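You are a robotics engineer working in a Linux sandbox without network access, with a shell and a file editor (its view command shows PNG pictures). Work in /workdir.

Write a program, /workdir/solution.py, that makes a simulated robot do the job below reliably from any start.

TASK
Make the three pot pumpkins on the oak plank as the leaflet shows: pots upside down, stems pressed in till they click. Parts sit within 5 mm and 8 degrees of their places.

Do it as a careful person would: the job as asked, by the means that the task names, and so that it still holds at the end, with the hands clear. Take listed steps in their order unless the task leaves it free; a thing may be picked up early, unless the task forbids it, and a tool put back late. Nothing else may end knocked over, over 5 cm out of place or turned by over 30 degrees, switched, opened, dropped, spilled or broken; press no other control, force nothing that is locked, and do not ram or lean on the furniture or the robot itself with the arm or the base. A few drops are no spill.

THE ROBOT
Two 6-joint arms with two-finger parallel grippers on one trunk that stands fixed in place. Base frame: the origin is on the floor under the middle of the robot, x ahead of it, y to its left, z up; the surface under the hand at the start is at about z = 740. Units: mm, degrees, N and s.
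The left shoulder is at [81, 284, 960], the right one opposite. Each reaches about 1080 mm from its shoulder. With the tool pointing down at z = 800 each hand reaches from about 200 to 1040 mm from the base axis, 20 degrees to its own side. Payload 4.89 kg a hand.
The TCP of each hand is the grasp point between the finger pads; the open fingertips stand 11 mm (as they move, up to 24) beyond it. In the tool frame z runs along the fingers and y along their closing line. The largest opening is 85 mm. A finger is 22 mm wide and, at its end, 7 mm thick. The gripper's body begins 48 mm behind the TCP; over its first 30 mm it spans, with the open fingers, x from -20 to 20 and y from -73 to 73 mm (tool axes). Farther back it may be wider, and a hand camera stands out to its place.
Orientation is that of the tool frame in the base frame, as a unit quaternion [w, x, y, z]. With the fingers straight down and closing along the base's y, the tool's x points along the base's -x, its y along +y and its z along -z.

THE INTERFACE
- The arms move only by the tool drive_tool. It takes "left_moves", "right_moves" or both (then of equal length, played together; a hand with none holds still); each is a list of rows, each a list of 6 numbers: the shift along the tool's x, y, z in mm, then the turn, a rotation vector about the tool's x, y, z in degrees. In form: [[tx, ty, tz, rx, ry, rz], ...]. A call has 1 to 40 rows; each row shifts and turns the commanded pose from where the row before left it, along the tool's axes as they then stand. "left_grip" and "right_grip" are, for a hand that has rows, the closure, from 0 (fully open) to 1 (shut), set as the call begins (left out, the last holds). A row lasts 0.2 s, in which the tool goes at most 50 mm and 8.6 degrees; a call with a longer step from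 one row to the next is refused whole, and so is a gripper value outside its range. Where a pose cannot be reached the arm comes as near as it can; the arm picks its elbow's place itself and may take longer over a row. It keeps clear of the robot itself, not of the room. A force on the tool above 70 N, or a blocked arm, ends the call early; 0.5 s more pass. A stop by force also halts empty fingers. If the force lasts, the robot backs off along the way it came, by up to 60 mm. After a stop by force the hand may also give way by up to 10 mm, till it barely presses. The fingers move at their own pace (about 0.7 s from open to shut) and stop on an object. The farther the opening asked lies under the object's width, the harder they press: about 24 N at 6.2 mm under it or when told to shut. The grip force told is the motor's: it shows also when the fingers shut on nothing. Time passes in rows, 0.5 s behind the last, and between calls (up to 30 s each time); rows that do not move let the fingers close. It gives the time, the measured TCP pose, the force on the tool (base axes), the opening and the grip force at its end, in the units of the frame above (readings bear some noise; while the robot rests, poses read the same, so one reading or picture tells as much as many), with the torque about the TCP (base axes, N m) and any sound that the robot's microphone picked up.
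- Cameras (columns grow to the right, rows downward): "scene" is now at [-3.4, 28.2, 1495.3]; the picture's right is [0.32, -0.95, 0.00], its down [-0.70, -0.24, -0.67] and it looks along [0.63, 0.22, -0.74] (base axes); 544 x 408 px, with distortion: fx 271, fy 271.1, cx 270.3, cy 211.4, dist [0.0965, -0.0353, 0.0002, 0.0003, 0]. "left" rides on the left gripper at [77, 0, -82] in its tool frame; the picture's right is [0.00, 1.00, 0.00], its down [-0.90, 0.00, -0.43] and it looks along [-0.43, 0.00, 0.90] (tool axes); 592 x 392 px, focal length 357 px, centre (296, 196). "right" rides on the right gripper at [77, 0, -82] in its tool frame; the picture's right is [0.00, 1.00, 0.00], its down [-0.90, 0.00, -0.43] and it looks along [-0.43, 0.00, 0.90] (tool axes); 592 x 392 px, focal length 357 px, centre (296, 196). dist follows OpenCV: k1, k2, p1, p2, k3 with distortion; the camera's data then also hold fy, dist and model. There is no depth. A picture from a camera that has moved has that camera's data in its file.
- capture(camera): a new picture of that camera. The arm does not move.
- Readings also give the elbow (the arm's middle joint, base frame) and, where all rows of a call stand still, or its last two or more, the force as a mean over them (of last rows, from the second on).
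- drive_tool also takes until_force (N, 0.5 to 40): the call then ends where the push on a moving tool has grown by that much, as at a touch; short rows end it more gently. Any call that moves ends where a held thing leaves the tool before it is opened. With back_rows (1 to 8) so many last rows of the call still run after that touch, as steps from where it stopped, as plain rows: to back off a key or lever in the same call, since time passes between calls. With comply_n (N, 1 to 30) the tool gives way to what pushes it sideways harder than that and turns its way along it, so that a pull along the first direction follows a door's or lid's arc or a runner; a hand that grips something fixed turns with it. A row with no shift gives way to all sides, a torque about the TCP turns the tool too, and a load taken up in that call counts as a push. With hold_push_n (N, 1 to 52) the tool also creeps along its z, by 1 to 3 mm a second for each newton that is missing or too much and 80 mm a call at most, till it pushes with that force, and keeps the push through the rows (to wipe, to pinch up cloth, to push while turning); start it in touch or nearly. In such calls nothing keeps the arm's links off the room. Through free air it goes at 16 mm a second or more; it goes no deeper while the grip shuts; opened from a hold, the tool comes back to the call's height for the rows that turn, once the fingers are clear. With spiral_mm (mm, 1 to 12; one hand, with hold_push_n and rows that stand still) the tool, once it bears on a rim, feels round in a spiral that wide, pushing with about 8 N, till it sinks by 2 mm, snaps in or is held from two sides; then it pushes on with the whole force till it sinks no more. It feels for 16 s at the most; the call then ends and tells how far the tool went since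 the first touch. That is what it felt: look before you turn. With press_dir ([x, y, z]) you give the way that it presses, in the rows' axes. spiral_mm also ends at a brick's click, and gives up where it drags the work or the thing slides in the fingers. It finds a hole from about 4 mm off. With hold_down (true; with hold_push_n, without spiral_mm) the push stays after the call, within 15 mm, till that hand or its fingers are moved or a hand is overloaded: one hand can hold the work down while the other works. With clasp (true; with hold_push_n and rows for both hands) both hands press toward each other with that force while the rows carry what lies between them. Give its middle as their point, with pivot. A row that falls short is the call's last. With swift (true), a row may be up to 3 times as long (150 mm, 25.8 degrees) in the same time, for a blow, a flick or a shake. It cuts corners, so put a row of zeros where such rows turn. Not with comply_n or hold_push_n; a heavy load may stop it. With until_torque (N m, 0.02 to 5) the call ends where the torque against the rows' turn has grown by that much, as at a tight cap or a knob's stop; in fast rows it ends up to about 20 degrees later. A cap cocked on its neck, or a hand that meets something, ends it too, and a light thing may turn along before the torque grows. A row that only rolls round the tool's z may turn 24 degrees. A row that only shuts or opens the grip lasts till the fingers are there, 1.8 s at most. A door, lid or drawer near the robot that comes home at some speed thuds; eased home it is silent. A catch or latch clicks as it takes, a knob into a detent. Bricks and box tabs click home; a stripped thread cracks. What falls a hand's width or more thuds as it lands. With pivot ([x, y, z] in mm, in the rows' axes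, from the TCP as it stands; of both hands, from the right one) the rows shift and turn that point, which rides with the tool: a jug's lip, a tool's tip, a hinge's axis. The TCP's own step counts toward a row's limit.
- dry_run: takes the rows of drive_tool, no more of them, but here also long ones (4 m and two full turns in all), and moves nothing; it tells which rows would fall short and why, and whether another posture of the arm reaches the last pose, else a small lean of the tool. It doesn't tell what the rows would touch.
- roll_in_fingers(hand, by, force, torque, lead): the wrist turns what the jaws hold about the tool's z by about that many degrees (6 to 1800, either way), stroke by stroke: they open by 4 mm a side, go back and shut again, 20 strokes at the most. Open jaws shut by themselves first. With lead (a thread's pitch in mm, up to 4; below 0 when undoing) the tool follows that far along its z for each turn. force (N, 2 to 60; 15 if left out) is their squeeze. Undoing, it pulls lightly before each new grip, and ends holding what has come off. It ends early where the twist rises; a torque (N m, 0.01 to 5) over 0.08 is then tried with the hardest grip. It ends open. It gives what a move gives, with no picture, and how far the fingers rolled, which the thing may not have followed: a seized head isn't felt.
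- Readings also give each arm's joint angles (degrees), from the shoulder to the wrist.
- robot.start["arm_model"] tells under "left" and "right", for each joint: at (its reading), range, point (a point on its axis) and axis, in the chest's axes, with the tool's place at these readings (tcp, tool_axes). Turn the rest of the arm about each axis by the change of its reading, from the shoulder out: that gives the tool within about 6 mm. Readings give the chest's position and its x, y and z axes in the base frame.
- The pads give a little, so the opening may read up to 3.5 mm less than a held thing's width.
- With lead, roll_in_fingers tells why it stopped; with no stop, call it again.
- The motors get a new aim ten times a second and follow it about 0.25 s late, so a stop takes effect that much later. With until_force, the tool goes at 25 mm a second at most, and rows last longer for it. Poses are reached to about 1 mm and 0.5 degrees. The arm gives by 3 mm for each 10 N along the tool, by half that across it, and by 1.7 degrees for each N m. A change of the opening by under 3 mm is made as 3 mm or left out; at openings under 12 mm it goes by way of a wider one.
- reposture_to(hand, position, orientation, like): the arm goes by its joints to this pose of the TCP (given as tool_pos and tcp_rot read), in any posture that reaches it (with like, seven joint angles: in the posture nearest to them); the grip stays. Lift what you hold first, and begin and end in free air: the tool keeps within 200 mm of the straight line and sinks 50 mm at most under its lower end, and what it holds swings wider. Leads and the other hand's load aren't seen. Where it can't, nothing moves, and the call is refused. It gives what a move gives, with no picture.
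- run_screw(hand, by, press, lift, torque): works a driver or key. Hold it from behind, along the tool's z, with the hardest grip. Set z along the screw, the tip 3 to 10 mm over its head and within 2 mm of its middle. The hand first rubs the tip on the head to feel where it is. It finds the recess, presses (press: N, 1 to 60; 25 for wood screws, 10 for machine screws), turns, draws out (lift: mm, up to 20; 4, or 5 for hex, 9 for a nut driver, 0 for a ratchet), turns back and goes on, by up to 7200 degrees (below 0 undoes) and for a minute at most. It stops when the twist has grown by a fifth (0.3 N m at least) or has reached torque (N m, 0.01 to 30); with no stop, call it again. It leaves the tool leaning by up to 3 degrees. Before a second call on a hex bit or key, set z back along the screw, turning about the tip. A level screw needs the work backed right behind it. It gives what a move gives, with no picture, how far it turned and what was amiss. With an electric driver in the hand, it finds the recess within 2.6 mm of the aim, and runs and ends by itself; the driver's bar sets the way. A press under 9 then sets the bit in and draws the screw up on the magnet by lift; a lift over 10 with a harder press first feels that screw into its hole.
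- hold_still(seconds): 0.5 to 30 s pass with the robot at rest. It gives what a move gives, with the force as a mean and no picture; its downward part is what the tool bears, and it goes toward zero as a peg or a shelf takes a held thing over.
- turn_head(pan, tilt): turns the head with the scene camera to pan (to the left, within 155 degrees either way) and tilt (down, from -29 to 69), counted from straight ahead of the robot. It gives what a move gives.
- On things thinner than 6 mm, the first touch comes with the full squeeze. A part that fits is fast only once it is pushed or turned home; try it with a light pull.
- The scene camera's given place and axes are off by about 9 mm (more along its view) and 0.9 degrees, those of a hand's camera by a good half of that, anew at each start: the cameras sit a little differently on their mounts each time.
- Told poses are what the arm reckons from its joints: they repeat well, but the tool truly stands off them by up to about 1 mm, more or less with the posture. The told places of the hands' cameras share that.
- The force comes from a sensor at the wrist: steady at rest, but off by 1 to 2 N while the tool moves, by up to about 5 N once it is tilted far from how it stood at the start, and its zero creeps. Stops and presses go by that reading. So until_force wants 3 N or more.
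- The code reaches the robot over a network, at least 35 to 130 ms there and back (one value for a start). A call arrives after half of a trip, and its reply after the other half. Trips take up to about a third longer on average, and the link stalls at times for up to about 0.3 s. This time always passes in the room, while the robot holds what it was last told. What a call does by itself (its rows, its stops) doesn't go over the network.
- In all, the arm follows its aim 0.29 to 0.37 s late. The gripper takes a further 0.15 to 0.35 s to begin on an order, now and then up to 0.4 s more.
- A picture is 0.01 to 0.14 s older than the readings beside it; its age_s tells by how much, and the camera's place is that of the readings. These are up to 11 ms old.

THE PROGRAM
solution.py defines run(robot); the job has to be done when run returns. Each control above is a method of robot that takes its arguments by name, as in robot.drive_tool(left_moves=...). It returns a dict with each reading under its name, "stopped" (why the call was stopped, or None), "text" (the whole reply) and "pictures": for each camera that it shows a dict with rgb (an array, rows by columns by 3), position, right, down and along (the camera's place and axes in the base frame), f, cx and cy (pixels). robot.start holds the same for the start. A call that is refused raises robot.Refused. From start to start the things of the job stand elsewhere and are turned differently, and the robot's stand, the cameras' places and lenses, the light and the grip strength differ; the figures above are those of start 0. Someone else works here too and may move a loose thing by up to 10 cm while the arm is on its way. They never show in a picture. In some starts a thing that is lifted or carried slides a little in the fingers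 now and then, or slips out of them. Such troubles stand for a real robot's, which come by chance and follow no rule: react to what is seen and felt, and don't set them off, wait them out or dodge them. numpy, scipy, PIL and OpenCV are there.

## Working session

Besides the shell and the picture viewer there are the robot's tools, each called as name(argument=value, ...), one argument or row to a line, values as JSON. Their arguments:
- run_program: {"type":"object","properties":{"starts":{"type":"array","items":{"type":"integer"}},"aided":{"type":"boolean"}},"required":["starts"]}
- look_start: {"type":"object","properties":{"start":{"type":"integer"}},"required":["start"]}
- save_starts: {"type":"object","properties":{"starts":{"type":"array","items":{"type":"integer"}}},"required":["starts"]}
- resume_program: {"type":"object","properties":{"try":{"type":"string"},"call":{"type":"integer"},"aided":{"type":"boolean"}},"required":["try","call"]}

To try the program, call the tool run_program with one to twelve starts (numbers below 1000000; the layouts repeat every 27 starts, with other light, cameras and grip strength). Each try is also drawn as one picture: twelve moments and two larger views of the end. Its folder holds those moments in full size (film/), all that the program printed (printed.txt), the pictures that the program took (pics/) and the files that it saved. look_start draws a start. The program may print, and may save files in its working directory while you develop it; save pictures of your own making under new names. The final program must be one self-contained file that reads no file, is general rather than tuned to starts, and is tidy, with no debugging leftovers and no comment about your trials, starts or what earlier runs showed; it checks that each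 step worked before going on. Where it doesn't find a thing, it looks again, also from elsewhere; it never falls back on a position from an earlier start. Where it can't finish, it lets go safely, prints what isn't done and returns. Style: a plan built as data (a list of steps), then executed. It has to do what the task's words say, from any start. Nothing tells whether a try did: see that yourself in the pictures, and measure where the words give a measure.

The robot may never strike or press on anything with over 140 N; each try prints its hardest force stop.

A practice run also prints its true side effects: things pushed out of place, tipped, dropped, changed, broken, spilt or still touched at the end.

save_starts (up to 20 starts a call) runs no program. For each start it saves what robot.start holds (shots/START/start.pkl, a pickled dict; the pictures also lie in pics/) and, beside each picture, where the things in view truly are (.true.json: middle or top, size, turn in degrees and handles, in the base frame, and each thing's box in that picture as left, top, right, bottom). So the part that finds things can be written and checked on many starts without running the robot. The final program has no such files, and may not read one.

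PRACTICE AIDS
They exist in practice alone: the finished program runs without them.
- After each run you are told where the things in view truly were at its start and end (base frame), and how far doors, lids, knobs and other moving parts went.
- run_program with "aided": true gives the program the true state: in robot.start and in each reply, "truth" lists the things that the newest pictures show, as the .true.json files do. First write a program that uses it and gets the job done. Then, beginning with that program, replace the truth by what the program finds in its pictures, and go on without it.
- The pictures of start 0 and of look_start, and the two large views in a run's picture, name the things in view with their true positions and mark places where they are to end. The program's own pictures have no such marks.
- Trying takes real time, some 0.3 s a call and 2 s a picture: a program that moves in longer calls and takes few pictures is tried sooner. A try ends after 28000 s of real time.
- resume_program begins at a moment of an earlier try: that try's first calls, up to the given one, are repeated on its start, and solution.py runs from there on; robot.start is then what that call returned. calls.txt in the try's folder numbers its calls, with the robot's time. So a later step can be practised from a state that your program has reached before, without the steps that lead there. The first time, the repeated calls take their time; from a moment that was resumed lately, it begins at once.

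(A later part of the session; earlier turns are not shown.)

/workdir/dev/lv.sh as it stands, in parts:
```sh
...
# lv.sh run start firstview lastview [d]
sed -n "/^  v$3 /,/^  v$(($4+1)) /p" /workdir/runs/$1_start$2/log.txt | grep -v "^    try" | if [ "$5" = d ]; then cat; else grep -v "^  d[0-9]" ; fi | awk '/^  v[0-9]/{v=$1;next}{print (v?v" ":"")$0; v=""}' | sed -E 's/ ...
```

```bash
cd /workdir && cat dev/p5_bench.py dev/d_notes.py dev/drop.py
```

```text
# --------------------------------------------------------------- the bench

class Thing:
    """A part of the kit and what is known of it.

    pose is None while it is lost; last: where it was then; bound: the pose to which it was last carried;
    doubted: where a look has missed it; failed: poses of the tool that did not get hold of it.
    """

    def __init__(self, name):
        self.name, self.kind, self.shape = name, KINDS[name], KINDS[name].shape
        self.skin = self.shape.skin(6 if self.kind.grasps else 30)
        self.pose = self.last = self.bound = self.doubted = None
        self.failed, self.clicked = [], False

    @property
    def middle(self):
        return apply(self.pose, self.shape.box.mean(0))

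    def spot(self, offset):
        return self.pose @ shift(*offset)

    def fell(self, T):
        """Takes note of a fall from a pose; close to either end of its way, it may have dropped into that place."""
        self.last = apply(T, self.shape.box.mean(0))
        ends = [end for end in (self.pose, self.bound) if end is not None and norm((end - T)[:2, 3]) < 30]
        self.pose = ends[0] if ends else None


TABLE_TOP = Block((-1500, -2000, TABLE - 300), (3000, 2000, TABLE))
UNSEEN = Block((-1500, -2000, TABLE), (3000, 2000, TABLE + 130))
LEAFLET = Block((0, -900, 0), (400, 900, 290))
BACK_ROW = Group([(Block(low, high), (0, 0, 0)) for low, high in (
    ((-20, 225, 0), (400, 900, 45)), ((-30, 400, 0), (400, 900, 125)), ((15, -900, 0), (400, -380, 70)))])
IDLE_HAND = Block((-190, -190, -30), (130, 190, 450))
RISES = (0, 45, 110, 200)
MANNERS = list(itertools.product((True, False), (False, True)))

# Views that cover the kit and suit a calibration: x and y along the board, distance, the tool's azimuth and tilt.
SURVEY = {"left": [(-230, 20, 330, 0, -25), (-120, 50, 280, 60, 10), (0, 110, 280, 0, 15), (30, 110, 280, -75, 10),
                   (60, 120, 270, 165, -20), (170, 50, 280, 75, 5), (260, 0, 320, -30, -25), (170, 20, 250, -120, 0)],
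          "right": [(220, 0, 320, 0, -25), (180, 60, 280, 80, 15), (290, 70, 280, 0, 15), (400, -30, 320, 10, -25),
                    (390, 70, 270, 160, -20), (350, 0, 270, -80, 10), (360, -50, 270, 100, 10), (240, -70, 250, -130, 0)]}


def levelled(T, kind):
    """The pose with its z set plumb by a turn about the part's middle."""
    plumb, middle = np.sign(T[2, 2]) * Z, apply(T, kind.shape.box.mean(0))
    return shift(*middle) @ turn(np.cross(T[:3, 2], plumb), angle(T[:3, 2], plumb)) @ shift(*-middle) @ T


class Bench:
    """What is known of the table, and moving and looking above it."""

    def __init__(self, robot):
        self.robot = robot
        self.arms = [Arm(robot, name) for name in ("left", "right")]
        self.things = {name: Thing(name) for name in KINDS}
        self.board, self.plank = self.things["board"], self.things["plank"]
        self.surroundings = [(UNSEEN, np.eye(4))]

    def fence(self):
        """Keeps the hands off the leaflet behind the plank and off the tools beside it."""
        ahead = shift(*self.plank.pose[:2, 3], TABLE) @ turn(Z, wrap(heading(self.plank.pose[:3, 1]), 180))
        self.surroundings = [(TABLE_TOP, np.eye(4)), (BACK_ROW, ahead), (LEAFLET, ahead @ shift(60) @ turn(Y, 32))]

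    def placed(self, *without):
        """The things that stand on the table, as (shape, pose) pairs."""
        loads = [arm.held for arm in self.arms]
        return [(thing.shape, thing.pose) for thing in self.things.values()
                if thing.pose is not None and thing not in without and thing not in loads]

    def obstacles(self, arm, *without):
        idle = [(IDLE_HAND, shift(*other.home[:3, 3])) for other in self.arms if other is not arm]
        return self.placed(*without) + self.surroundings + idle

    def room(self, arm, tools, gap):
        load = apply(arm.grip, arm.held.skin) if arm.held else None
        return arm.room(tools, gap, self.obstacles(arm), load)

    def route(self, arm, target, gap):
        """Free stretches from where the arm is to the target, the lowest first; None if there are none."""
        def room(tools):
            return np.min([self.room(arm, tools, g) for g in {round(arm.gap), round(gap)}], 0)

        def raised(tool, rise):
            inward = unit((arm.base - tool[:3, 3]) * (1, 1, 0))
            options = np.array([shift(*(rise * (Z + pull * inward))) @ tool for pull in (0, 0.4, 0.8)])
            return options[arm.strain(options).argmin()]

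        ends = np.array([arm.aim, target])
        at_ends, cheapest = room(ends), (np.inf, None)
        for rises, manner in itertools.product(sorted(itertools.product(RISES, RISES), key=sum), MANNERS):
            if sum(rises) / 60 >= cheapest[0]:
                break
            corners = [ends[0], *[raised(end, rise) for end, rise in zip(ends, rises) if rise], ends[1]]
            if np.isnan(arm.inverse(np.array(corners))).any():
                continue
            stretches = [arm.swing(a, b, *manner) for a, b in zip(corners, corners[1:])]
            tools = np.vstack([paced(stretch, 0.3) for stretch in stretches])
            from_ends = norm(tools[:, None, :3, 3] - ends[:, :3, 3], axis=-1)
            if np.isinf(arm.strain(tools[from_ends[:, 0] > 25])).any():
                continue
            wanted, rooms = np.minimum((at_ends + 0.08 * from_ends).min(1), 11) - 1.5, room(tools)
            if (rooms > np.minimum(wanted - 2, 3)).all():
                cost = sum(rises) / 60 + max((wanted - rooms).max(), 0)
                cheapest = min(cheapest, (cost, stretches), key=lambda way: way[0])
        return cheapest[1]

    def travel(self, arm, target, gap=None):
        """Takes the hand to a pose in free air, after sending the other hand out of the way."""
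        for other in self.arms:
            if other is not arm and target is not arm.home and not other.at_home:
                self.travel(other, other.home, WIDEST)
        for _ in range(3):
            stretches = self.route(arm, target, arm.gap if gap is None else gap)
            if stretches is None:
                break
            rows = [paced(stretch, 0.75 if arm.held else 1.0) for stretch in stretches]
            through = arm.drive(np.vstack([np.r_[row, row[-1:]] for row in rows]), gap)
            arm.aim = arm.tool
            miss = untwist(inv(target) @ arm.tool)
            if through and norm(miss[:3]) < 4 and norm(miss[3:]) < 2:
                return
        raise Stuck(f"the {arm.name} hand found no free way")

    def capture(self, arm):
        view = View(self.robot.capture(camera=arm.name)["pictures"][arm.name], arm)
        note_view(self, view)  # DEV
        return view

    def look(self, arm, point, distance, wanted):
        """Takes a picture of a point with the tool turned as nearly as wanted; None where the arm can't."""
        turns = np.array([pointing(azimuth, tilt) for azimuth in range(0, 360, 15) for tilt in range(-55, 50, 10)])
        cameras = turns @ MOUNT
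        tools = turns.copy()
        sights = cameras[:, :3, :3] @ unit((0, -0.33 if arm.held else -0.08, 1))
        tools[:, :3, 3] = point - distance * sights - cameras[:, :3, 3]
        costs = arm.strain(tools) + np.degrees(Rotation.from_matrix(turns[:, :3, :3] @ wanted[:3, :3].T).magnitude()) / 20
        gap = arm.gap if arm.held else WIDEST
        for i in np.argsort(costs)[:np.isfinite(costs).sum()]:
            if self.room(arm, tools[i:i + 1], gap)[0] > 10 and self.route(arm, tools[i], gap):
                self.travel(arm, tools[i], None if arm.held else gap)
                return self.capture(arm)
        return None

    def inspect(self, point, distance, sides=(-60, 60)):
        """Views of a point from several sides, by the hand that is best placed for it."""
        for arm in sorted(self.arms, key=lambda arm: norm((point - arm.base)[:2]) + 150 * arm.at_home):
            views = [self.look(arm, point, distance, pointing(side, 5)) for side in sides]
            if all(views):
                return views
        return []

    def floor(self, points, *without):
        """The height at which a small ball comes to rest over each point."""
        solids, balls, radius = [(TABLE_TOP, np.eye(4)), *self.placed(*without)], points * (1, 1, 0), 7.0
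        balls[:, 2] = TABLE + 160
        for _ in range(9):
            balls[:, 2] -= nearest(solids, balls, 60.0) - radius
        return balls[:, 2] - radius

    def judge(self, thing, guess, views, doubt, frame, reach):
        """Fits a thing near a guess; the merit tells how well edges and colours bear the pose out."""
        solids = self.placed(thing) + [(arm.held.shape, arm.tool @ arm.grip) for arm in self.arms
                                       if arm.held not in (None, thing)]
        result = fit(thing.shape, guess, views, doubt, solids, frame, reach)
        colours = agreement(thing.kind, result.pose, views, solids)
        return result._replace(merit=result.edges * colours ** 0.5 * min(result.points / 100, 1))

    def settle(self, thing, guess, views, play, spin=None):
        """Fits a thing that stands or lies, near a guess that may be off by play mm and by spin degrees."""
        lying = not is_level(guess, 15)
        if not thing.kind.grasps:
            doubt = (play, play, 0.7, 0.1, 0.1, play / 4)
        elif is_level(guess, 0.5):
            doubt = (play, play, play / 2, 0.1, 0.1, spin or 3 * play)
        else:
            doubt = (play, play, play, 3 * play, 3 * play, spin or 3 * play)
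        result = self.judge(thing, guess, views, doubt, guess[:3, :3], 1.5 + play)
        return result._replace(pose=self.bedded(thing, result.pose)) if lying else result

    def bedded(self, thing, T):
        """The pose of a lying part, raised or lowered by a little till it just touches what is under it."""
        points = apply(T, thing.shape.skin(2))
        underside = points[points[:, 2] < np.percentile(points[:, 2], 30)]
        gap = nearest([(TABLE_TOP, np.eye(4)), *self.placed(thing)], underside).min()
        return shift(z=-np.clip(gap, -1.5, 0.7)) @ T

    def recognise(self, thing, guess, views, play):
        """The best fit near a guess, trying look-alike poses; a part stands level unless it clearly leans."""
        kind = thing.kind
        spin = 20 if kind.grasps and len(kind.lookalikes) > 1 else None
        stands = is_level(guess, 15)
        fits = [self.settle(thing, levelled(guess @ move, kind) if stands else guess @ move, views, play, spin)
                for move in kind.lookalikes]
        result = max(fits, key=weight)
        if not (stands and kind.grasps):
            return result
        leans = [np.eye(4)] + [turn(way, 25) for way in ring(6) if result.edges < 0.45 and isinstance(thing.shape, Sheet)]
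        leaning = max((self.judge(thing, guess @ lean, views, (play, play, play, 6, 6, 3 * play), guess[:3, :3], 1.5 + play)
                       for lean in leans), key=weight)
        return leaning if leaning.merit > 1.12 * result.merit else result

    def search(self, thing, views):
        """The fit of a thing, anywhere in the views, that they bear out best."""
        floor = (lambda points: self.floor(points, thing)) if thing.kind.grasps else lambda points: TABLE
        others, tried, fits = self.placed(thing), [], []
        known = [apply(T, (RACK if shape is BOARD else shape).skin(10)) for shape, T in others if shape is not PLANK]
        found = sorted((pair for view in views for pair in proposals(thing.kind, view, floor, known)), key=lambda f: -f[0])
        for _, guess in found:
            ends = apply(guess, thing.shape.box * (Z if thing.kind.grasps else X))
            if any(norm(ends - old, axis=1).max() < 9 for old in tried):
                continue
            if np.mean(nearest(others, apply(guess, thing.skin)) < -3) > 0.2:
                continue
            if any(shape is thing.shape and norm(T[:3, 3] - guess[:3, 3]) < 30 for shape, T in others):
                continue
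            tried.append(ends)
            fits.append(self.settle(thing, guess, views, 4))
            note("    try", round(_, 2), apply(guess, thing.shape.box.mean(0)), round(fits[-1].merit, 2), fits[-1].points)  # DEV
            if len(tried) == 8:
                break
        return self.recognise(thing, max(fits, key=lambda result: result.merit).pose, views, 4) if fits else Fit()

    def measure(self, thing, guess):
        """Looks closely at where a thing is thought to be, and takes down its pose if it is there or near by."""
        distance = min(150 + 0.6 * norm(np.ptp(thing.shape.box, axis=0)), 430)
        all_round = isinstance(thing.shape, Twig)
        for sides in ((-60, 60), (-120, 0, 120)):
            if not thing.kind.grasps and guess[:3, 0] @ thing.pose[:3, 0] < 0:
                guess = guess @ turn(Z, 180)
            thing.last = apply(guess, thing.shape.box.mean(0))
            views = self.inspect(thing.last, distance, (-135, -45, 45, 135) if all_round else sides)
            result = self.recognise(thing, guess, views, 3)
            note_fit("measure", thing, result)  # DEV
            if result.merit > thing.kind.sure or (result.edges > thing.kind.sure + 0.15 and result.merit > 0.2):
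                thing.pose = result.pose
                return True
            result = self.search(thing, views)
            note_fit("search near", thing, result)  # DEV
            if result.merit > 0.75 * thing.kind.sure:
                guess = result.pose
        if thing.kind.grasps and not thing.clicked:
            thing.pose = None
        return False

    def find(self, thing):
        """Measures a thing where it was last seen; if it is gone, searches the table from there outward."""
        if thing.pose is not None and self.measure(thing, thing.pose):
            return
        if thing.clicked:
            raise Stuck(f"the {thing.name} was not seen on its pot")
        last = self.board.middle if thing.last is None else thing.last
        spots = [self.board.spot((x, y, 0))[:3, 3] for x in (-330, -110, 110, 330, 520) for y in (-40, 170)]
        for spot in [last * (1, 1, 0) + TABLE * Z] + sorted(spots, key=lambda spot: norm(spot - last)):
            result = self.search(thing, self.inspect(spot, 350))
            note_fit("search", thing, result)  # DEV
            if result.merit > 0.75 * thing.kind.sure and self.measure(thing, result.pose):
                return
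        raise Stuck(f"the {thing.name} was not found")

    def survey(self):
        """Finds the board and the plank, calibrates both cameras on the way and finds the parts."""
        left, right = self.arms
        for x in (710, 850, 580):
            views = [self.look(arm, np.array([x, y, TABLE]), 530, pointing(0, 0)) for arm, y in ((right, 70), (left, 280))]
            fits = [self.search(slab, list(filter(None, views))) for slab in (self.board, self.plank)]
            note_fit("first", self.board, fits[0]); note_fit("first", self.plank, fits[1])  # DEV
            if min(result.merit for result in fits) > 0.5 * SURE:
                break
        else:
            raise Stuck("the board and the plank were not found")
        self.board.pose, self.plank.pose = (result.pose for result in fits)
        self.fence()
        across = shift(*self.board.pose[:2, 3], TABLE) @ turn(Z, wrap(heading(self.board.pose[:3, 1]), 180) - 90)
        views = []
        for arm in self.arms:
            own = []
            for extra in (0, 30, -30):
                own += filter(None, (self.look(arm, apply(across, (x, y, 10)), distance, pointing(azimuth + extra, tilt))
                                     for x, y, distance, azimuth, tilt in SURVEY[arm.name]))
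                if calibrate(arm, own):
                    break
            views += own
        self.take_stock(views)

    def take_stock(self, views):
        """Fits the slabs, then the parts that belong on the board's spots, then searches for the others."""
        for slab in (self.board, self.plank):
            near = self.settle(slab, slab.pose, views, 10).pose
            slab.pose = max((self.recognise(slab, near @ turn(Z, flip), views, 4) for flip in (0, 180)), key=weight).pose
        self.fence()
        stock = {self.things[name]: shift(*spot) @ KINDS[name].rests[0] for name, spot in STOCK.items()}
        self.board.pose = max((self.board.pose @ turn(Z, flip) for flip in (0, 180)),
                              key=lambda T: sum(agreement(thing.kind, T @ at, views) for thing, at in stock.items()))
        for thing, at in stock.items():
            thing.pose = self.board.pose @ at
        result = self.settle(self.board, self.board.pose, views, 3)
        self.board.pose = result.pose
        note_fit("stock", self.board, result); note_fit("stock", self.plank, self.settle(self.plank, self.plank.pose, views, 1))  # DEV
        for thing in self.things.values():
            if thing.kind.grasps:
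                result = self.settle(thing, thing.pose, views, 2) if thing in stock else self.search(thing, views[-8:])
                thing.pose = result.pose if result.merit > thing.kind.sure else None
                note_fit("stock", thing, result)  # DEV
        for thing in self.things.values():
            if thing.pose is None:
                self.find(thing)

import pickle, time, builtins
np.set_printoptions(precision=1, suppress=True, linewidth=200)
_LOG = open('log.txt', 'w')
_T = {'truth': {}, 'calls': 0, 't0': time.time()}
def note(*a): builtins.print(*a, file=_LOG, flush=True)
_TN={'plank':'oak display plank','board':'pumpkin parts board','large pot':'large pumpkin pot','middle pot':'middle pumpkin pot','little pot':'little pumpkin pot','green leaf':'green maple leaf','yellow leaf':'yellow maple leaf','red leaf':'red maple leaf','birch stem':'birch twig stem','cork stem':'cork stem','knob stem':'green knob stem'}
def note_fit(what, thing, r, change=None):
    s = f"{what} {thing.name} m={r.merit:.2f} e={r.edges:.2f} n={r.points}"
    if r.pose is not None:
        c = apply(r.pose, thing.shape.box.mean(0) + (1.2 * X if 'birch' in thing.name else 0)); s += f" at {c} tilt {angle(r.pose[:3,2],Z):.0f} yaw {heading(r.pose[:,0]):.0f}"
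        ts = _T['truth'].get(_TN.get(thing.name, 'burlap collar'))
        if ts:
            t = min(ts, key=lambda t: norm(c - t['centre'])); s += f" ERR {c - t['centre']} true tilt {t['tilt']} yaw {t['yaw']}"
    if change is not None: s += f" change {untwist(change)}"
    note(s)
def note_drive(arm, way, options):
    o = arm.reading; h = arm.name
    extra = [l for l in o['text'].split('\n') if not l.startswith(('left', 'right', 'clock', 'chest', 'head', 'stopped', 'truth'))]
    note(f"  d{_T['calls']} t={o['clock']} {h[0]} n={len(way)-1} to {way[-1][:3,3]} err {np.array(o[h+'_tool_pos'])-way[-1][:3,3]} F {o[h+'_contact_force']} gap {o[h+'_finger_gap']} {o[h+'_grasp_force']}",
         {k[-5:]: round(v, 2) if isinstance(v, float) else v for k, v in options.items()}, (o['stopped'] or '')[:90], extra or '')
def note_view(bench, view):
    n = _T['views'] = _T.get('views', -1) + 1; o = _T['capture']
    for t in o.get('truth') or []: _T['truth'][t['name']] = [t] if t['name'] != 'burlap collar' else [u for u in o['truth'] if u['name'] == t['name']]
    pickle.dump(dict(picture=o['pictures'][view.arm.name], arm=view.arm.name, gap=view.gap, tool=view.tool, truth=o.get('truth'), correction=view.arm.correction, cast=view.arm.cast,
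                     held=view.arm.held and view.arm.held.name, grip=view.arm.grip, poses={k: t.pose for k, t in bench.things.items()}), open(f'v{n:03d}.pkl', 'wb'))
    note(f"  v{n} call {_T['calls']} real {time.time()-_T['t0']:.0f}")
class Counted:
    def __init__(s, robot): s.r = robot; s.start = robot.start; s.Refused = robot.Refused
    def __getattr__(s, k):
        def call(**a):
            o = getattr(s.r, k)(**a); _T['calls'] += 1; _T[k] = o
            return o
        return call

# dev harness: drops parts on purpose, and now and then forces a drag afterwards
_H = dict(stage=None, force_drag=set())
_run0 = run
def run(robot):
    rng = _H['rng'] = np.random.default_rng(int(np.abs(robot.start['left_tool_pos']).sum() * 10))
    names = [s.part for s in PLAN]
    pick = [*rng.choice(names[:3], 1), *rng.choice(names[3:6], 1), *rng.choice(names[6:9], 1), *rng.choice(names[9:], 1)]
    _H['todo'] = {str(n): (str(rng.choice(['transit', 'transit', 'transit', 'lower'])), rng.random() < 0.5, rng.random() < 0.3) for n in pick}
    note('HARNESS', _H['todo'])
    _run0(robot)
_hover = Handler.hover
def _hov(self, leg, support):
    t = _H['todo'].get(leg.arm.held.name)
    if t and (leg.last or not t[1]): _H['stage'] = t[0]
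    out = _hover(self, leg, support)
    return out
Handler.hover = _hov
_drive = Arm.drive
def _drv(self, poses, gap=None, **options):
    stage = _H['stage']
    if self.held and ((stage == 'transit' and len(poses) > 5) or (stage == 'lower' and 'until_force' in options)):
        _H['stage'] = None; name = self.held.name
        if _H['todo'].pop(name)[2]: _H['force_drag'].add(name)
        k = int(_H['rng'].integers(1, len(poses) - 3)) if stage == 'transit' else int(_H['rng'].integers(1, 4))
        _drive(self, poses[:k]); held, self.held = self.held, None
        _drive(self, poses[k:k + 3] if stage == 'transit' else poses[k - 1:k], min(self.gap + 12, WIDEST))
        note('HARNESS dropped', name, stage, k, len(poses), self.tool[:3, 3])
        self.held = None; held.fell(self.tool @ self.grip)
        raise Mishap(f"the {name} slipped out of the fingers")
    return _drive(self, poses, gap, **options)
Arm.drive = _drv
_next = next_leg
def next_leg(bench, thing, goals):
    if thing.name in _H['force_drag']:
        _H['force_drag'].discard(thing.name)
        if thing.pose[2, 3] < 800 and not (thing.kind.period == 0 and thing.pose[2, 2] < -0.9):
            note('HARNESS drag', thing.name); return None
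    return _next(bench, thing, goals)
```

```bash
cd /workdir && cat dev/p3_fit.py dev/p3b_calib.py
```

```text
# ------------------------------------------------------------------ vision

def sample(image, pixels):
    flat = pixels.reshape(-1, 2).astype(np.float32)
    padded = np.r_[flat, np.zeros((-len(flat) % 1024, 2), np.float32)].reshape(-1, 1024, 2)
    values = cv2.remap(image, padded, None, cv2.INTER_LINEAR, borderMode=cv2.BORDER_REPLICATE)
    return values.reshape(-1, *image.shape[2:])[:len(flat)].reshape(pixels.shape[:-1] + image.shape[2:])


class View:
    """A picture of a hand camera, with the tool's pose and opening when it was taken.

    The white table in a camera's first picture tells that camera's colour cast.
    """
    EDGE_WEIGHTS = np.float32([[0.3, 0.5, 0.2], [0.9, -0.9, 0], [0.35, 0.35, -0.7]])

    def __init__(self, picture, arm):
        axes = Rotation.from_matrix(np.array([picture[k] for k in ("right", "down", "along")]).T)
        self.told = pose(picture["position"], axes.as_matrix())
        self.arm, self.tool, self.gap, self.rgb = arm, arm.tool, arm.gap, picture["rgb"]
        self.focal, self.centre = picture["f"], np.array([picture["cx"], picture["cy"]]) - 0.5
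        self.smooth = cv2.GaussianBlur(np.float32(self.rgb), (0, 0), 0.7)
        self.channels = cv2.transform(self.smooth, self.EDGE_WEIGHTS)
        logs = np.log(self.smooth + 6)
        self.chroma = logs[..., :2] - logs[..., 1:]
        if arm.cast is None:
            blue = self.smooth[..., 2] * (self.smooth.max(-1) < 250)
            arm.cast = np.median(self.chroma[blue >= np.percentile(blue, 70)], 0) - 0.01
        self.chroma -= arm.cast

    @property
    def pose(self):
        return self.told @ self.arm.correction

    def project(self, points):
        local = apply(inv(self.pose), points)
        return local[..., :2] / np.maximum(local[..., 2:], 1) * self.focal + self.centre

    def rays(self, pixels):
        return unit(np.c_[(pixels - self.centre) / self.focal, np.ones(len(pixels))])

    def covers(self, pixels, border=4):
        return ((pixels > border) & (pixels < 2 * self.centre - border)).all(-1)

    def sees(self, points, solids=()):
        """Which points lie in the picture, hidden neither by the fingers nor by the solids."""
        seen = self.covers(self.project(points))
        eye = self.pose[:3, 3]
        way, length = unit(eye - points[seen]), norm(eye - points[seen], axis=1)[:, None]
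        near_point = points[seen] + np.cumsum(np.linspace(1.2, 3.5, 50))[:, None, None] * way
        near_lens = eye - np.minimum(np.linspace(50, 212, 55)[:, None, None], length) * way
        free = nearest(solids, np.r_[near_point, near_lens], 1.0).min(0, initial=np.inf) > -0.45
        hand = [(fingers(round(self.gap)), self.tool)]
        seen[seen] = free & (nearest(hand, near_lens[:31], 2.0).min(0, initial=np.inf) > 1.0)
        return seen

    def likeness(self, colour, pixels):
        """How much the pixels look like a colour, from 0 to 1."""
        saturation, hue = COLOURS[colour]
        off = sample(self.chroma, pixels) @ turn(Z, hue)[:2, :2] - (saturation, 0)
        return np.exp(-0.5 * ((off / (0.04 + 0.15 * saturation, 0.035 + 0.07 * saturation)) ** 2).sum(-1))

    def edge_maps(self, slack):
        """For eight directions, how clear an edge across it lies within slack pixels."""
        dx, dy = (cv2.Sobel(self.channels, cv2.CV_32F, *order) / 4 for order in ((1, 0), (0, 1)))
        light = cv2.blur(self.channels[..., 0], (7, 7)) + 30
        change = np.array([norm(x * dx + y * dy, axis=-1) / light for x, y, _ in np.float32(ring(16)[:8])])
        change = np.maximum(change - np.roll(change, 4, 0), 0)
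        return maximum_filter(change / (change + 0.07), (1, 2 * slack + 1, 2 * slack + 1))

    def outline(self, shape, T, solids, step):
        """Visible edge points of a posed shape, their pixels and the edges' normals in the picture."""
        points, ways = shape.edges(apply(inv(T), self.pose[:3, 3]), step)
        points, ways = apply(T, points), ways @ T[:3, :3].T
        seen = self.sees(points, [(shape, T), *solids])
        points, ways = points[seen], ways[seen]
        pixels = self.project(points)
        return points, pixels, unit(self.project(points + ways * 0.1) - pixels)[:, ::-1] * (1, -1)

    def contrast(self, pixels, normals, reach):
        """Relative change of colour across edges, every half pixel within reach of them."""
        offsets = np.arange(-reach - 1, reach + 1.25, 0.5)
        lines = pixels[:, None] + offsets[:, None] * normals[:, None]
        aside = 1.2 * normals[:, None, ::-1] * (1, -1)
        colours = sum(sample(self.channels, lines + k * aside) for k in (-1, 0, 1)) / 3
        change = norm(colours[:, 4:] - colours[:, :-4], axis=-1)
        light = cv2.blur(colours[:, 2:-2, 0], (13, 1))
        return offsets[2:-2], change, change / (light + 30)

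    def match(self, pixels, normals, spread):
        """For each model edge the offset of the likeliest edge in the picture, and its strength."""
        offsets, change, relative = self.contrast(pixels, normals, int(2.5 * spread) + 2)
        left, middle, right = change[:, :-2], change[:, 1:-1], change[:, 2:]
        strength = relative[:, 1:-1] / (relative[:, 1:-1] + 0.07)
        merit = ((middle >= left) & (middle > right)) * strength * np.exp(-0.5 * (offsets[1:-1] / spread) ** 2)
        best = np.arange(len(pixels)), merit.argmax(1)
        fine = 0.25 * (right[best] - left[best]) / np.maximum(2 * middle[best] - left[best] - right[best], 1e-6)
        return offsets[1:-1][best[1]] + np.clip(fine, -0.25, 0.25), strength[best] * (merit[best] > 0.02)


# edges: how well the picture's edges bear the pose out, from 0 to 1; merit: the same with the colours counted in.
Fit = namedtuple("Fit", "pose edges merit points", defaults=(None, 0.0, 0.0, 0))


def weight(result):
    """How much of the pictures speaks for a fit."""
    return result.merit * result.points


def fit(shape, guess, views, doubt, solids, frame, reach):
    """Moves a shape till its edges meet those in the views.

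    doubt: how far (mm) and how turned (degrees) the guess may be along the axes of frame;
    reach: how many pixels off the edges are looked for at first.
    """
    middle = apply(guess, shape.box.mean(0))
    about = pose(middle, frame)
    step = float(np.clip(round(norm(np.ptp(shape.box, axis=0)) / 45), 1.5, 6))
    doubt, six, T = np.array(doubt, float), np.zeros(6), guess
    for spread in np.maximum(reach * 0.72 ** np.arange(8), 1.2):
        rows, gaps, strengths = [], [], []
        for view in views:
            points, pixels, normals = view.outline(shape, T, solids, step)
            if len(points) < 6:
                continue
            arm = points - apply(T, shape.box.mean(0))
            motions = [np.tile(axis, (len(points), 1)) for axis in frame.T]
            motions += [np.radians(np.cross(axis, arm)) for axis in frame.T]
            rows.append(np.array([((view.project(points + 0.1 * m) - pixels) * normals).sum(1) * 10 for m in motions]).T)
            gap, strength = view.match(pixels, normals, spread)
            gaps.append(gap)
            strengths.append(strength)
        if not rows:
            return Fit(guess)
        J, gap, strength = np.vstack(rows), np.hstack(gaps), np.hstack(strengths)
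        move = np.zeros(6)
        for _ in range(4):
            trust = 0.5 * strength ** 2 / (1 + ((gap - J @ move) / (0.6 * spread)) ** 2)
            information = J.T @ (trust[:, None] * J) + np.diag(doubt ** -2)
            move = np.linalg.solve(information, J.T @ (trust * gap) - six / doubt ** 2)
        six += move
        T = about @ twist(six) @ inv(about) @ guess
    edges = float(np.mean(strength * np.exp(-0.5 * (gap - J @ move) ** 2)))
    return Fit(T, edges, edges, len(gap))


def agreement(kind, T, views, solids=()):
    """How well the colours of a posed part are those in the views, from 0 to 1; an upright stem hides its peg."""
    shares = []
    for colour, points in kind.colours[-1:] if is_level(T, 15) else kind.colours:
        points, values = apply(T, points), []
        for view in views:
            in_front = points + 12 * unit(view.pose[:3, 3] - points)
            seen = view.sees(points, solids) & view.sees(in_front, [(kind.shape, T)])
            values += list(view.likeness(colour, view.project(points))[seen])
        if values:
            shares.append(np.mean(values))
    return float(np.prod(shares) ** (1 / len(shares))) if shares else 0.0


def proposals(kind, view, floor, known):
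    """Scored poses in which a part may be lying in a view.

    floor gives the height of the top under points; known holds the skins of things whose edges are explained.
    """
    size = norm(np.ptp(kind.shape.box, axis=0))
    step, eye = np.clip(size / 30, 3, 10), view.pose[:3, 3]
    ground = np.stack(np.meshgrid(*[np.arange(-600, 600, step)] * 2, [0]), -1).reshape(-1, 3) + (*eye[:2], TABLE)
    ground = ground[view.covers(view.project(ground)) & (norm(ground - eye, axis=1) < 1.9 * (eye[2] - TABLE))]
    ground[:, 2] = floor(ground)
    tiles = (view.project(ground) // 200) @ (1, 10)
    maps = view.edge_maps(int(np.ceil(0.6 * step * view.focal / (eye[2] - TABLE))))
    explained = np.zeros(maps.shape[1:], np.uint8)
    for skin in known:
        cv2.fillConvexPoly(explained, cv2.convexHull(np.int32(np.clip(view.project(skin), -2000, 2000))), 1)
    maps[:, explained > 0] *= 0.3
    found = []
    for rest in kind.rests:
        upright = kind.period == 0 and abs(rest[2, 2]) > 0.99
        for azimuth in [0] if upright else np.arange(0, 360, min(10, 230 * step / size)):
            T, hues = turn(Z, azimuth) @ rest, np.ones(len(ground))
            kept = np.arange(len(ground))
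            for colour, points in kind.colours:
                pixels = view.project(ground[kept, None] + apply(T, points[::1 + len(points) // 15]))
                hues[kept] *= (view.likeness(colour, pixels) * view.covers(pixels)).mean(1) ** (1 / len(kind.colours))
                kept = kept[hues[kept] > 0.3]
            kept = kept[np.argsort(-hues[kept])[:800]]
            for tile in np.unique(tiles[kept]):
                here = kept[tiles[kept] == tile]
                points, ways = kind.shape.edges(apply(inv(T), eye - ground[here].mean(0)), np.clip(round(size / 20), 3, 12))
                points, ways = apply(T, points), ways @ T[:3, :3].T
                middle = ground[here].mean(0) + points
                along = view.project(middle + ways) - view.project(middle)
                bins = np.round(np.arctan2(along[:, 0], -along[:, 1]) * 8 / np.pi).astype(int) % 8
                pixels = view.project(ground[here, None] + points)
                inside = view.covers(pixels)
                column, row = np.moveaxis((pixels * inside[..., None] + 0.5).astype(int), -1, 0)
                scores = ((maps[bins, row, column] * inside).mean(1)) * hues[here] ** 0.5
                found += [(scores[i], shift(*ground[here[i]]) @ T) for i in np.argsort(-scores)[:2]]
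    return found


def calibrate(arm, views):
    """Finds how a camera truly sits on its hand: rays to one feature from two views have to meet."""
    sift, features, pairs = cv2.SIFT_create(contrastThreshold=0.015), [], []
    for view in views:
        grey = cv2.resize(cv2.cvtColor(view.rgb, cv2.COLOR_RGB2GRAY), None, fx=2, fy=2, interpolation=cv2.INTER_CUBIC)
        keys, looks = sift.detectAndCompute(grey, None)
        features.append((view.rays((cv2.KeyPoint_convert(keys) - 0.75) / 2), looks))
    for i, j in itertools.combinations(range(len(views)), 2):
        pairs += [(i, j, *features[i][0][best.queryIdx], *features[j][0][best.trainIdx])
                  for best, second in cv2.BFMatcher().knnMatch(features[i][1], features[j][1], k=2)
                  if best.distance < 0.75 * second.distance]
    pairs = np.reshape(pairs, (-1, 8))
    told = np.array([view.told for view in views])

    def meet(six):
        first, second = ((told @ twist(six))[pairs[:, k].astype(int)] for k in (0, 1))
        a = np.einsum("nij,nj->ni", first[:, :3, :3], pairs[:, 2:5])
        b = np.einsum("nij,nj->ni", second[:, :3, :3], pairs[:, 5:8])
        across, between = np.cross(a, b), second[:, :3, 3] - first[:, :3, 3]
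        sine = norm(across, axis=1) + 1e-9
        height = first[:, 2, 3] + a[:, 2] * (np.cross(between, b) * across).sum(1) / sine ** 2 - TABLE
        return (between * across).sum(1) / sine, (height > -20) & (height < 160) & (sine > 0.12)

    six = np.zeros(6)
    for limit in (12, 3, 1.5):
        misses, sound = meet(six)
        sound &= abs(misses) < limit
        if sound.sum() < 60:
            return False
        six = least_squares(lambda x: meet(x)[0][sound], six, loss="soft_l1", f_scale=0.3).x
    arm.correction = twist(six)
    note("calibrated", arm.name, six, sound.sum(), np.median(abs(meet(six)[0][sound])).round(2))  # DEV
    return True
```

```bash
cd /workdir && ls runs | tr '\n' ' '; echo; grep -H "sits? birch" runs/01[4-8]_start*/log.txt | awk '{print}' | sed 's/runs\///; s/\/log.txt//' | awk -F: '{a[$1]=$2} END {for (k in a) print k, a[k]}' | sort; grep -h -o "stopped[^']*left the tool[^\[]*" runs/01*/log.txt | sort | uniq -c | head; grep -h "left the tool" runs/01*/log.txt | cut -c1-260 | head
```

```text
002_start1 004_start0 005_start0 006_start0 006_start20 007_start0 007_start2 007_start20 007_start25 008_start0 009_start0 010_start27 010_start31 010_start32 010_start34 010_start40 010_start43 010_start46 010_start48 010_start49 010_start50 010_start52 010_start53 011_start27 011_start34 011_start46 011_start49 012_start27 012_start34 012_start43 012_start53 013_start34 014_start34 015_start54 015_start55 015_start56 015_start57 015_start58 015_start59 015_start60 015_start61 015_start62 016_start60 017_start63 017_start64 017_start65 017_start66 017_start67 017_start68 017_start69 017_start70 017_start71 017_start72 017_start73 017_start74 018_start75 018_start76 018_start77 018_start78 018_start79 018_start80 018_start81 018_start82 018_start83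 018_start84 018_start85 018_start86 
014_start34 sits? birch stem [-0.5 -0.   2. ] 0.0 7.2
015_start55 sits? birch stem [0.  0.4 1.8] 0.0 0.3
015_start56 sits? birch stem [ 0.5 -0.3  1.2] 0.0 0.2
015_start57 sits? birch stem [0.8 0.6 2. ] 0.0 0.6
015_start58 sits? birch stem [1.4 0.1 2.3] 0.0 0.7
015_start59 sits? birch stem [ 448.9 -233.4  -78.9] 0.0 1.4
015_start60 sits? birch stem [1.2 0.4 1.5] 0.0 1.0
015_start61 sits? birch stem [-0.2 -0.3  2.1] 0.0 0.2
015_start62 sits? birch stem [-0.2 -0.7  2.1] 0.0 0.8
016_start60 sits? birch stem [ 0.6 -0.2  1.4] 0.0 0.8
017_start63 sits? birch stem [0.5 0.  1.4] 0.0 0.3
017_start64 sits? birch stem [ 0.5 -0.1  2. ] 0.0 1.1
017_start65 sits? birch stem [0.  0.2 1.9] 0.1 0.0
017_start66 sits? birch stem [0.5 0.1 2.3] 0.0 0.3
017_start68 sits? birch stem [ 0.3 -0.9  1.9] 0.1 0.3
017_start71 sits? birch stem [ 0.6 -0.2  1.6] 0.0 1.6
017_start73 sits? birch stem [-0.2  0.1  1.7] 0.0 0.1
017_start74 sits? birch stem [-0.1 -0.4  1.6] 0.0 0.8
018_start75 sits? birch stem [0.5 0.  1.8] 0.0 1.4
018_start76 sits? birch stem [ 0.  -0.3  1.1] 0.0 0.0
018_start77 sits? birch stem [ 449.  -246.5  -78.7] 0.0 99.5
018_start78 sits? birch stem [0.5 0.1 2.2] 0.0 22.0
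018_start79 sits? birch stem [0.6 0.2 1.6] 0.0 1.0
018_start80 sits? birch stem [-0.2 -0.   2.2] 0.0 0.5
018_start83 sits? birch stem [0.6 0.1 1.6] 0.0 0.3
018_start84 sits? birch stem [0.2 0.1 1.6] 0.0 0.9
018_start85 sits? birch stem [0.5 0.2 1.2] 0.0 0.6
018_start86 sits? birch stem [ 0.3 -0.9  1.9] 0.0 12.7
      2 stopped in row 1 (left hand): the held thing left the tool; the commanded pose is now the  
      1 stopped in row 10 (left hand): the held thing left the tool; the commanded pose is now the 
      1 stopped in row 11 (left hand): the held thing left the tool; the commanded pose is now the 
      1 stopped in row 13 (right hand): the held thing left the tool; the commanded pose is now th 
      1 stopped in row 16 (left hand): the held thing left the tool; the commanded pose is now the 
      1 stopped in row 17 (left hand): the held thing left the tool; the commanded pose is now the 
      1 stopped in row 5 (left hand): the held thing left the tool; the commanded pose is now the  
      1 stopped in row 7 (left hand): the held thing left the tool; the commanded pose is now the  
  d1028 t=2507.5 r n=13 to [728.1 139.6 779.8] err [ 0.6  0.8 -0.7] F [1.2, 0.5, 0.0] gap 43.6 0.0 {'force': 4.5} stopped in row 13 (right hand): the held thing left the tool; the commanded pose is now th 
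  d1075 t=2612.5 l n=18 to [727.2 -41.  752. ] err [-1.2 -1.1 32.3] F [-1.7, 0.5, -0.2] gap 41.6 0.1 {'force': 4.5} stopped in row 7 (left hand): the held thing left the tool; the commanded pose is now the  
  d1112 t=2703.5 l n=1 to [677.3 -33.5 771. ] err [ 0.1 -0.2  5.5] F [-1.4, 0.2, 2.1] gap 0.0 24.0 {'_grip': 1.0} stopped in row 1 (left hand): the held thing left the tool; the commanded pose is now the  
  d1148 t=2792.4 l n=1 to [687.1  -8.1 770.6] err [1.5 0.7 6.1] F [-1.7, -0.5, 0.3] gap 0.0 25.9 {'_grip': 1.0} stopped in row 1 (left hand): the held thing left the tool; the commanded pose is now the  
  d1169 t=2837.7 l n=14 to [834.7 161.8 887. ] err [ 0.1  0.5 43.1] F [-2.0, -0.2, -0.6] gap 40.0 2.1 {} stopped in row 11 (left hand): the held thing left the tool; the commanded pose is now the 
  d482 t=1296.4 l n=31 to [796.  276.6 917.5] err [-112.  -296.8  -34.1] F [0.6, -1.4, -1.0] gap 0.0 33.3 {} stopped in row 10 (left hand): the held thing left the tool; the commanded pose is now the 
  d155 t=427.9 l n=33 to [993.9  20.7 835. ] err [-81.4 143.8  58.4] F [0.1, 0.8, 1.0] gap 20.7 2.8 {} stopped in row 17 (left hand): the held thing left the tool; the commanded pose is now the 
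  d154 t=438.1 l n=30 to [793.9 -28.6 836.7] err [-48.  183.1  59.2] F [0.3, 0.3, -1.4] gap 0.0 6.7 {} stopped in row 16 (left hand): the held thing left the tool; the commanded pose is now the 
  d254 t=681.5 l n=5 to [782.8 102.  807.7] err [-0.1  0.4 -0.6] F [-0.3, 1.6, -0.8] gap 41.2 1.5 {} stopped in row 5 (left hand): the held thing left the tool; the commanded pose is now the  
```

```bash
cd /workdir && cat dev/ev.py dev/ideal.py dev/t32.py; ls runs/017_start63 | head -20; du -sh runs; df -h . | tail -1
```

```text
# ev.py RUN START... : events
import sys,re,glob
for st in sys.argv[2:] or [d.split('start')[1] for d in sorted(glob.glob(f'/workdir/runs/{sys.argv[1]}_*'))]:
    out=[]; v=0
    for l in open(f'/workdir/runs/{sys.argv[1]}_start{st}/log.txt'):
        if l.startswith('  v'): v=l.split()[0]
        if l.startswith('HARNESS d'): out.append(f"{v} "+' '.join(l.split()[1:5]).upper())
        elif l.startswith(('mishap:','postponed')) and 'slipped' not in l or l.startswith('mishap in') and not out[-1:] == ['x'] and 'DROPPED' not in ''.join(out[-1:]):
            t=l.split(':',1)[1].strip().replace('the ','')[:38]
            if out and t in out[-1]: out[-1]+='+'
            else: out.append(f"{v} {t}")
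    print(st,'; '.join(out))
# whole job with ideal perception on a kinematic robot; args: run folders
import sys,os,pickle,json,time,glob,re
import numpy as np
sys.path.insert(0,'/workdir/dev'); from fake import Fake
def main(d):
    n=int(d.split('start')[1])%27; L=open(d+'/log.txt').read(); v=int(re.search(r'\n  v(\d+)',L[L.index('STEP'):])[1]); P=pickle.load(open(f'{d}/v{v:03d}.pkl','rb'))['poses']
    os.makedirs(f'/tmp/id{n}',exist_ok=True); os.chdir(f'/tmp/id{n}')
    G={'__name__':'sol'}; exec(compile(open('/workdir/solution.py').read(),'/workdir/solution.py','exec'),G)
    B,U,H=G['Bench'],G['Builder'],G['Handler']; rob=Fake(n,G); st={}
    def survey(s):
        for k,T in P.items(): s.things[k].pose=T
        s.fence()
    def find(s,t):
        if isinstance(t.shape,G['Sheet']) and t.pose[2,3]>800: t.pose=t.pose.copy(); t.pose[2,3]=st[t.name][2,3]
    B.survey=survey; B.find=find; B.capture=lambda s,a:True; H.confirm=lambda *a:True; H.check_hold=lambda *a:0
    route=B.route
    def rt(s,arm,target,gap):
        r=route(s,arm,target,gap)
        if r is None and sys._getframe(1).f_code.co_name=='travel':
            e=np.array([arm.aim,target]); print('NOROUTE',arm.held and arm.held.name,e[:,:3,3].round().tolist(),arm.inverse(e).round().tolist(),s.room(arm,e,arm.gap).round(1),arm.strain(e).round(1))
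            for up in (45,110):
                t=G['paced'](arm.swing(G['shift'](z=up)@e[0],G['shift'](z=up)@e[1],1,1),.4); print('  ',s.room(arm,t,arm.gap).round()[::2],arm.strain(t).round()[::2])
            t=G['straight'](e[1],G['shift'](z=110)@e[1],10); print('  up',s.room(arm,t,85).round(1),arm.strain(t).round(1))
        return r
    B.route=rt
    pick=H.pick
    def pk(s,t,leg): st['w']=leg.grasp.width; st.setdefault('legs',[]).append(t.name[0]+t.name.split()[1][0]+leg.arm.name[0].upper()+('*' if leg.grasp.cost>=5 else '')); return pick(s,t,leg)
    H.pick=pk; goal=U.goal
    def gl(s,step): st[step.part]=goal(s,step); return st[step.part]
    U.goal=gl; dt=rob.drive_tool
    def drive(**k):
        o=dt(**k)
        for h in ('left','right'):
            if k.get(h+'_grip')==1: o[h+'_finger_gap']=st['w']-1
        o['text']='click'; return o
    rob.drive_tool=drive; t=time.time(); G['run'](rob); print(n,round(time.time()-t),'s sim',rob.o['clock'],' '.join(st['legs']),flush=True)
for d in [os.path.abspath(d) for d in sys.argv[1:]]: main(d)
# search regression: run:start:firstview:lastview:thing
exec(open('dev/lib2.py').read())
import sys
def note(*a): pass
for a in sys.argv[1:]:
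    run,st,n0,n1,k=a.split(':'); d=f'runs/{run}_start{st}'; b,arm,v=restore(d,int(n1)); th=[t for t in b.things.values() if t.name.startswith(k)][0]
    V,_=loadrun(d,range(int(n0),int(n1)+1)); th.pose=None; t=time.time(); r=b.search(th,list(V.values()))
    print(a,round(r.merit,2),round(r.edges,2),r.points,None if r.pose is None else apply(r.pose,th.shape.box.mean(0)),truth(V.values()).get(th.name,{}).get('centre'),round(time.time()-t,1))
calls.txt
film
film.png
log.txt
pics
printed.txt
solution.py
v000.pkl
v001.pkl
v002.pkl
v003.pkl
v004.pkl
v005.pkl
v006.pkl
v007.pkl
v008.pkl
v009.pkl
v010.pkl
v011.pkl
v012.pkl
7.6G	runs
/dev/vda        252G  9.1G   73G  12% /
```

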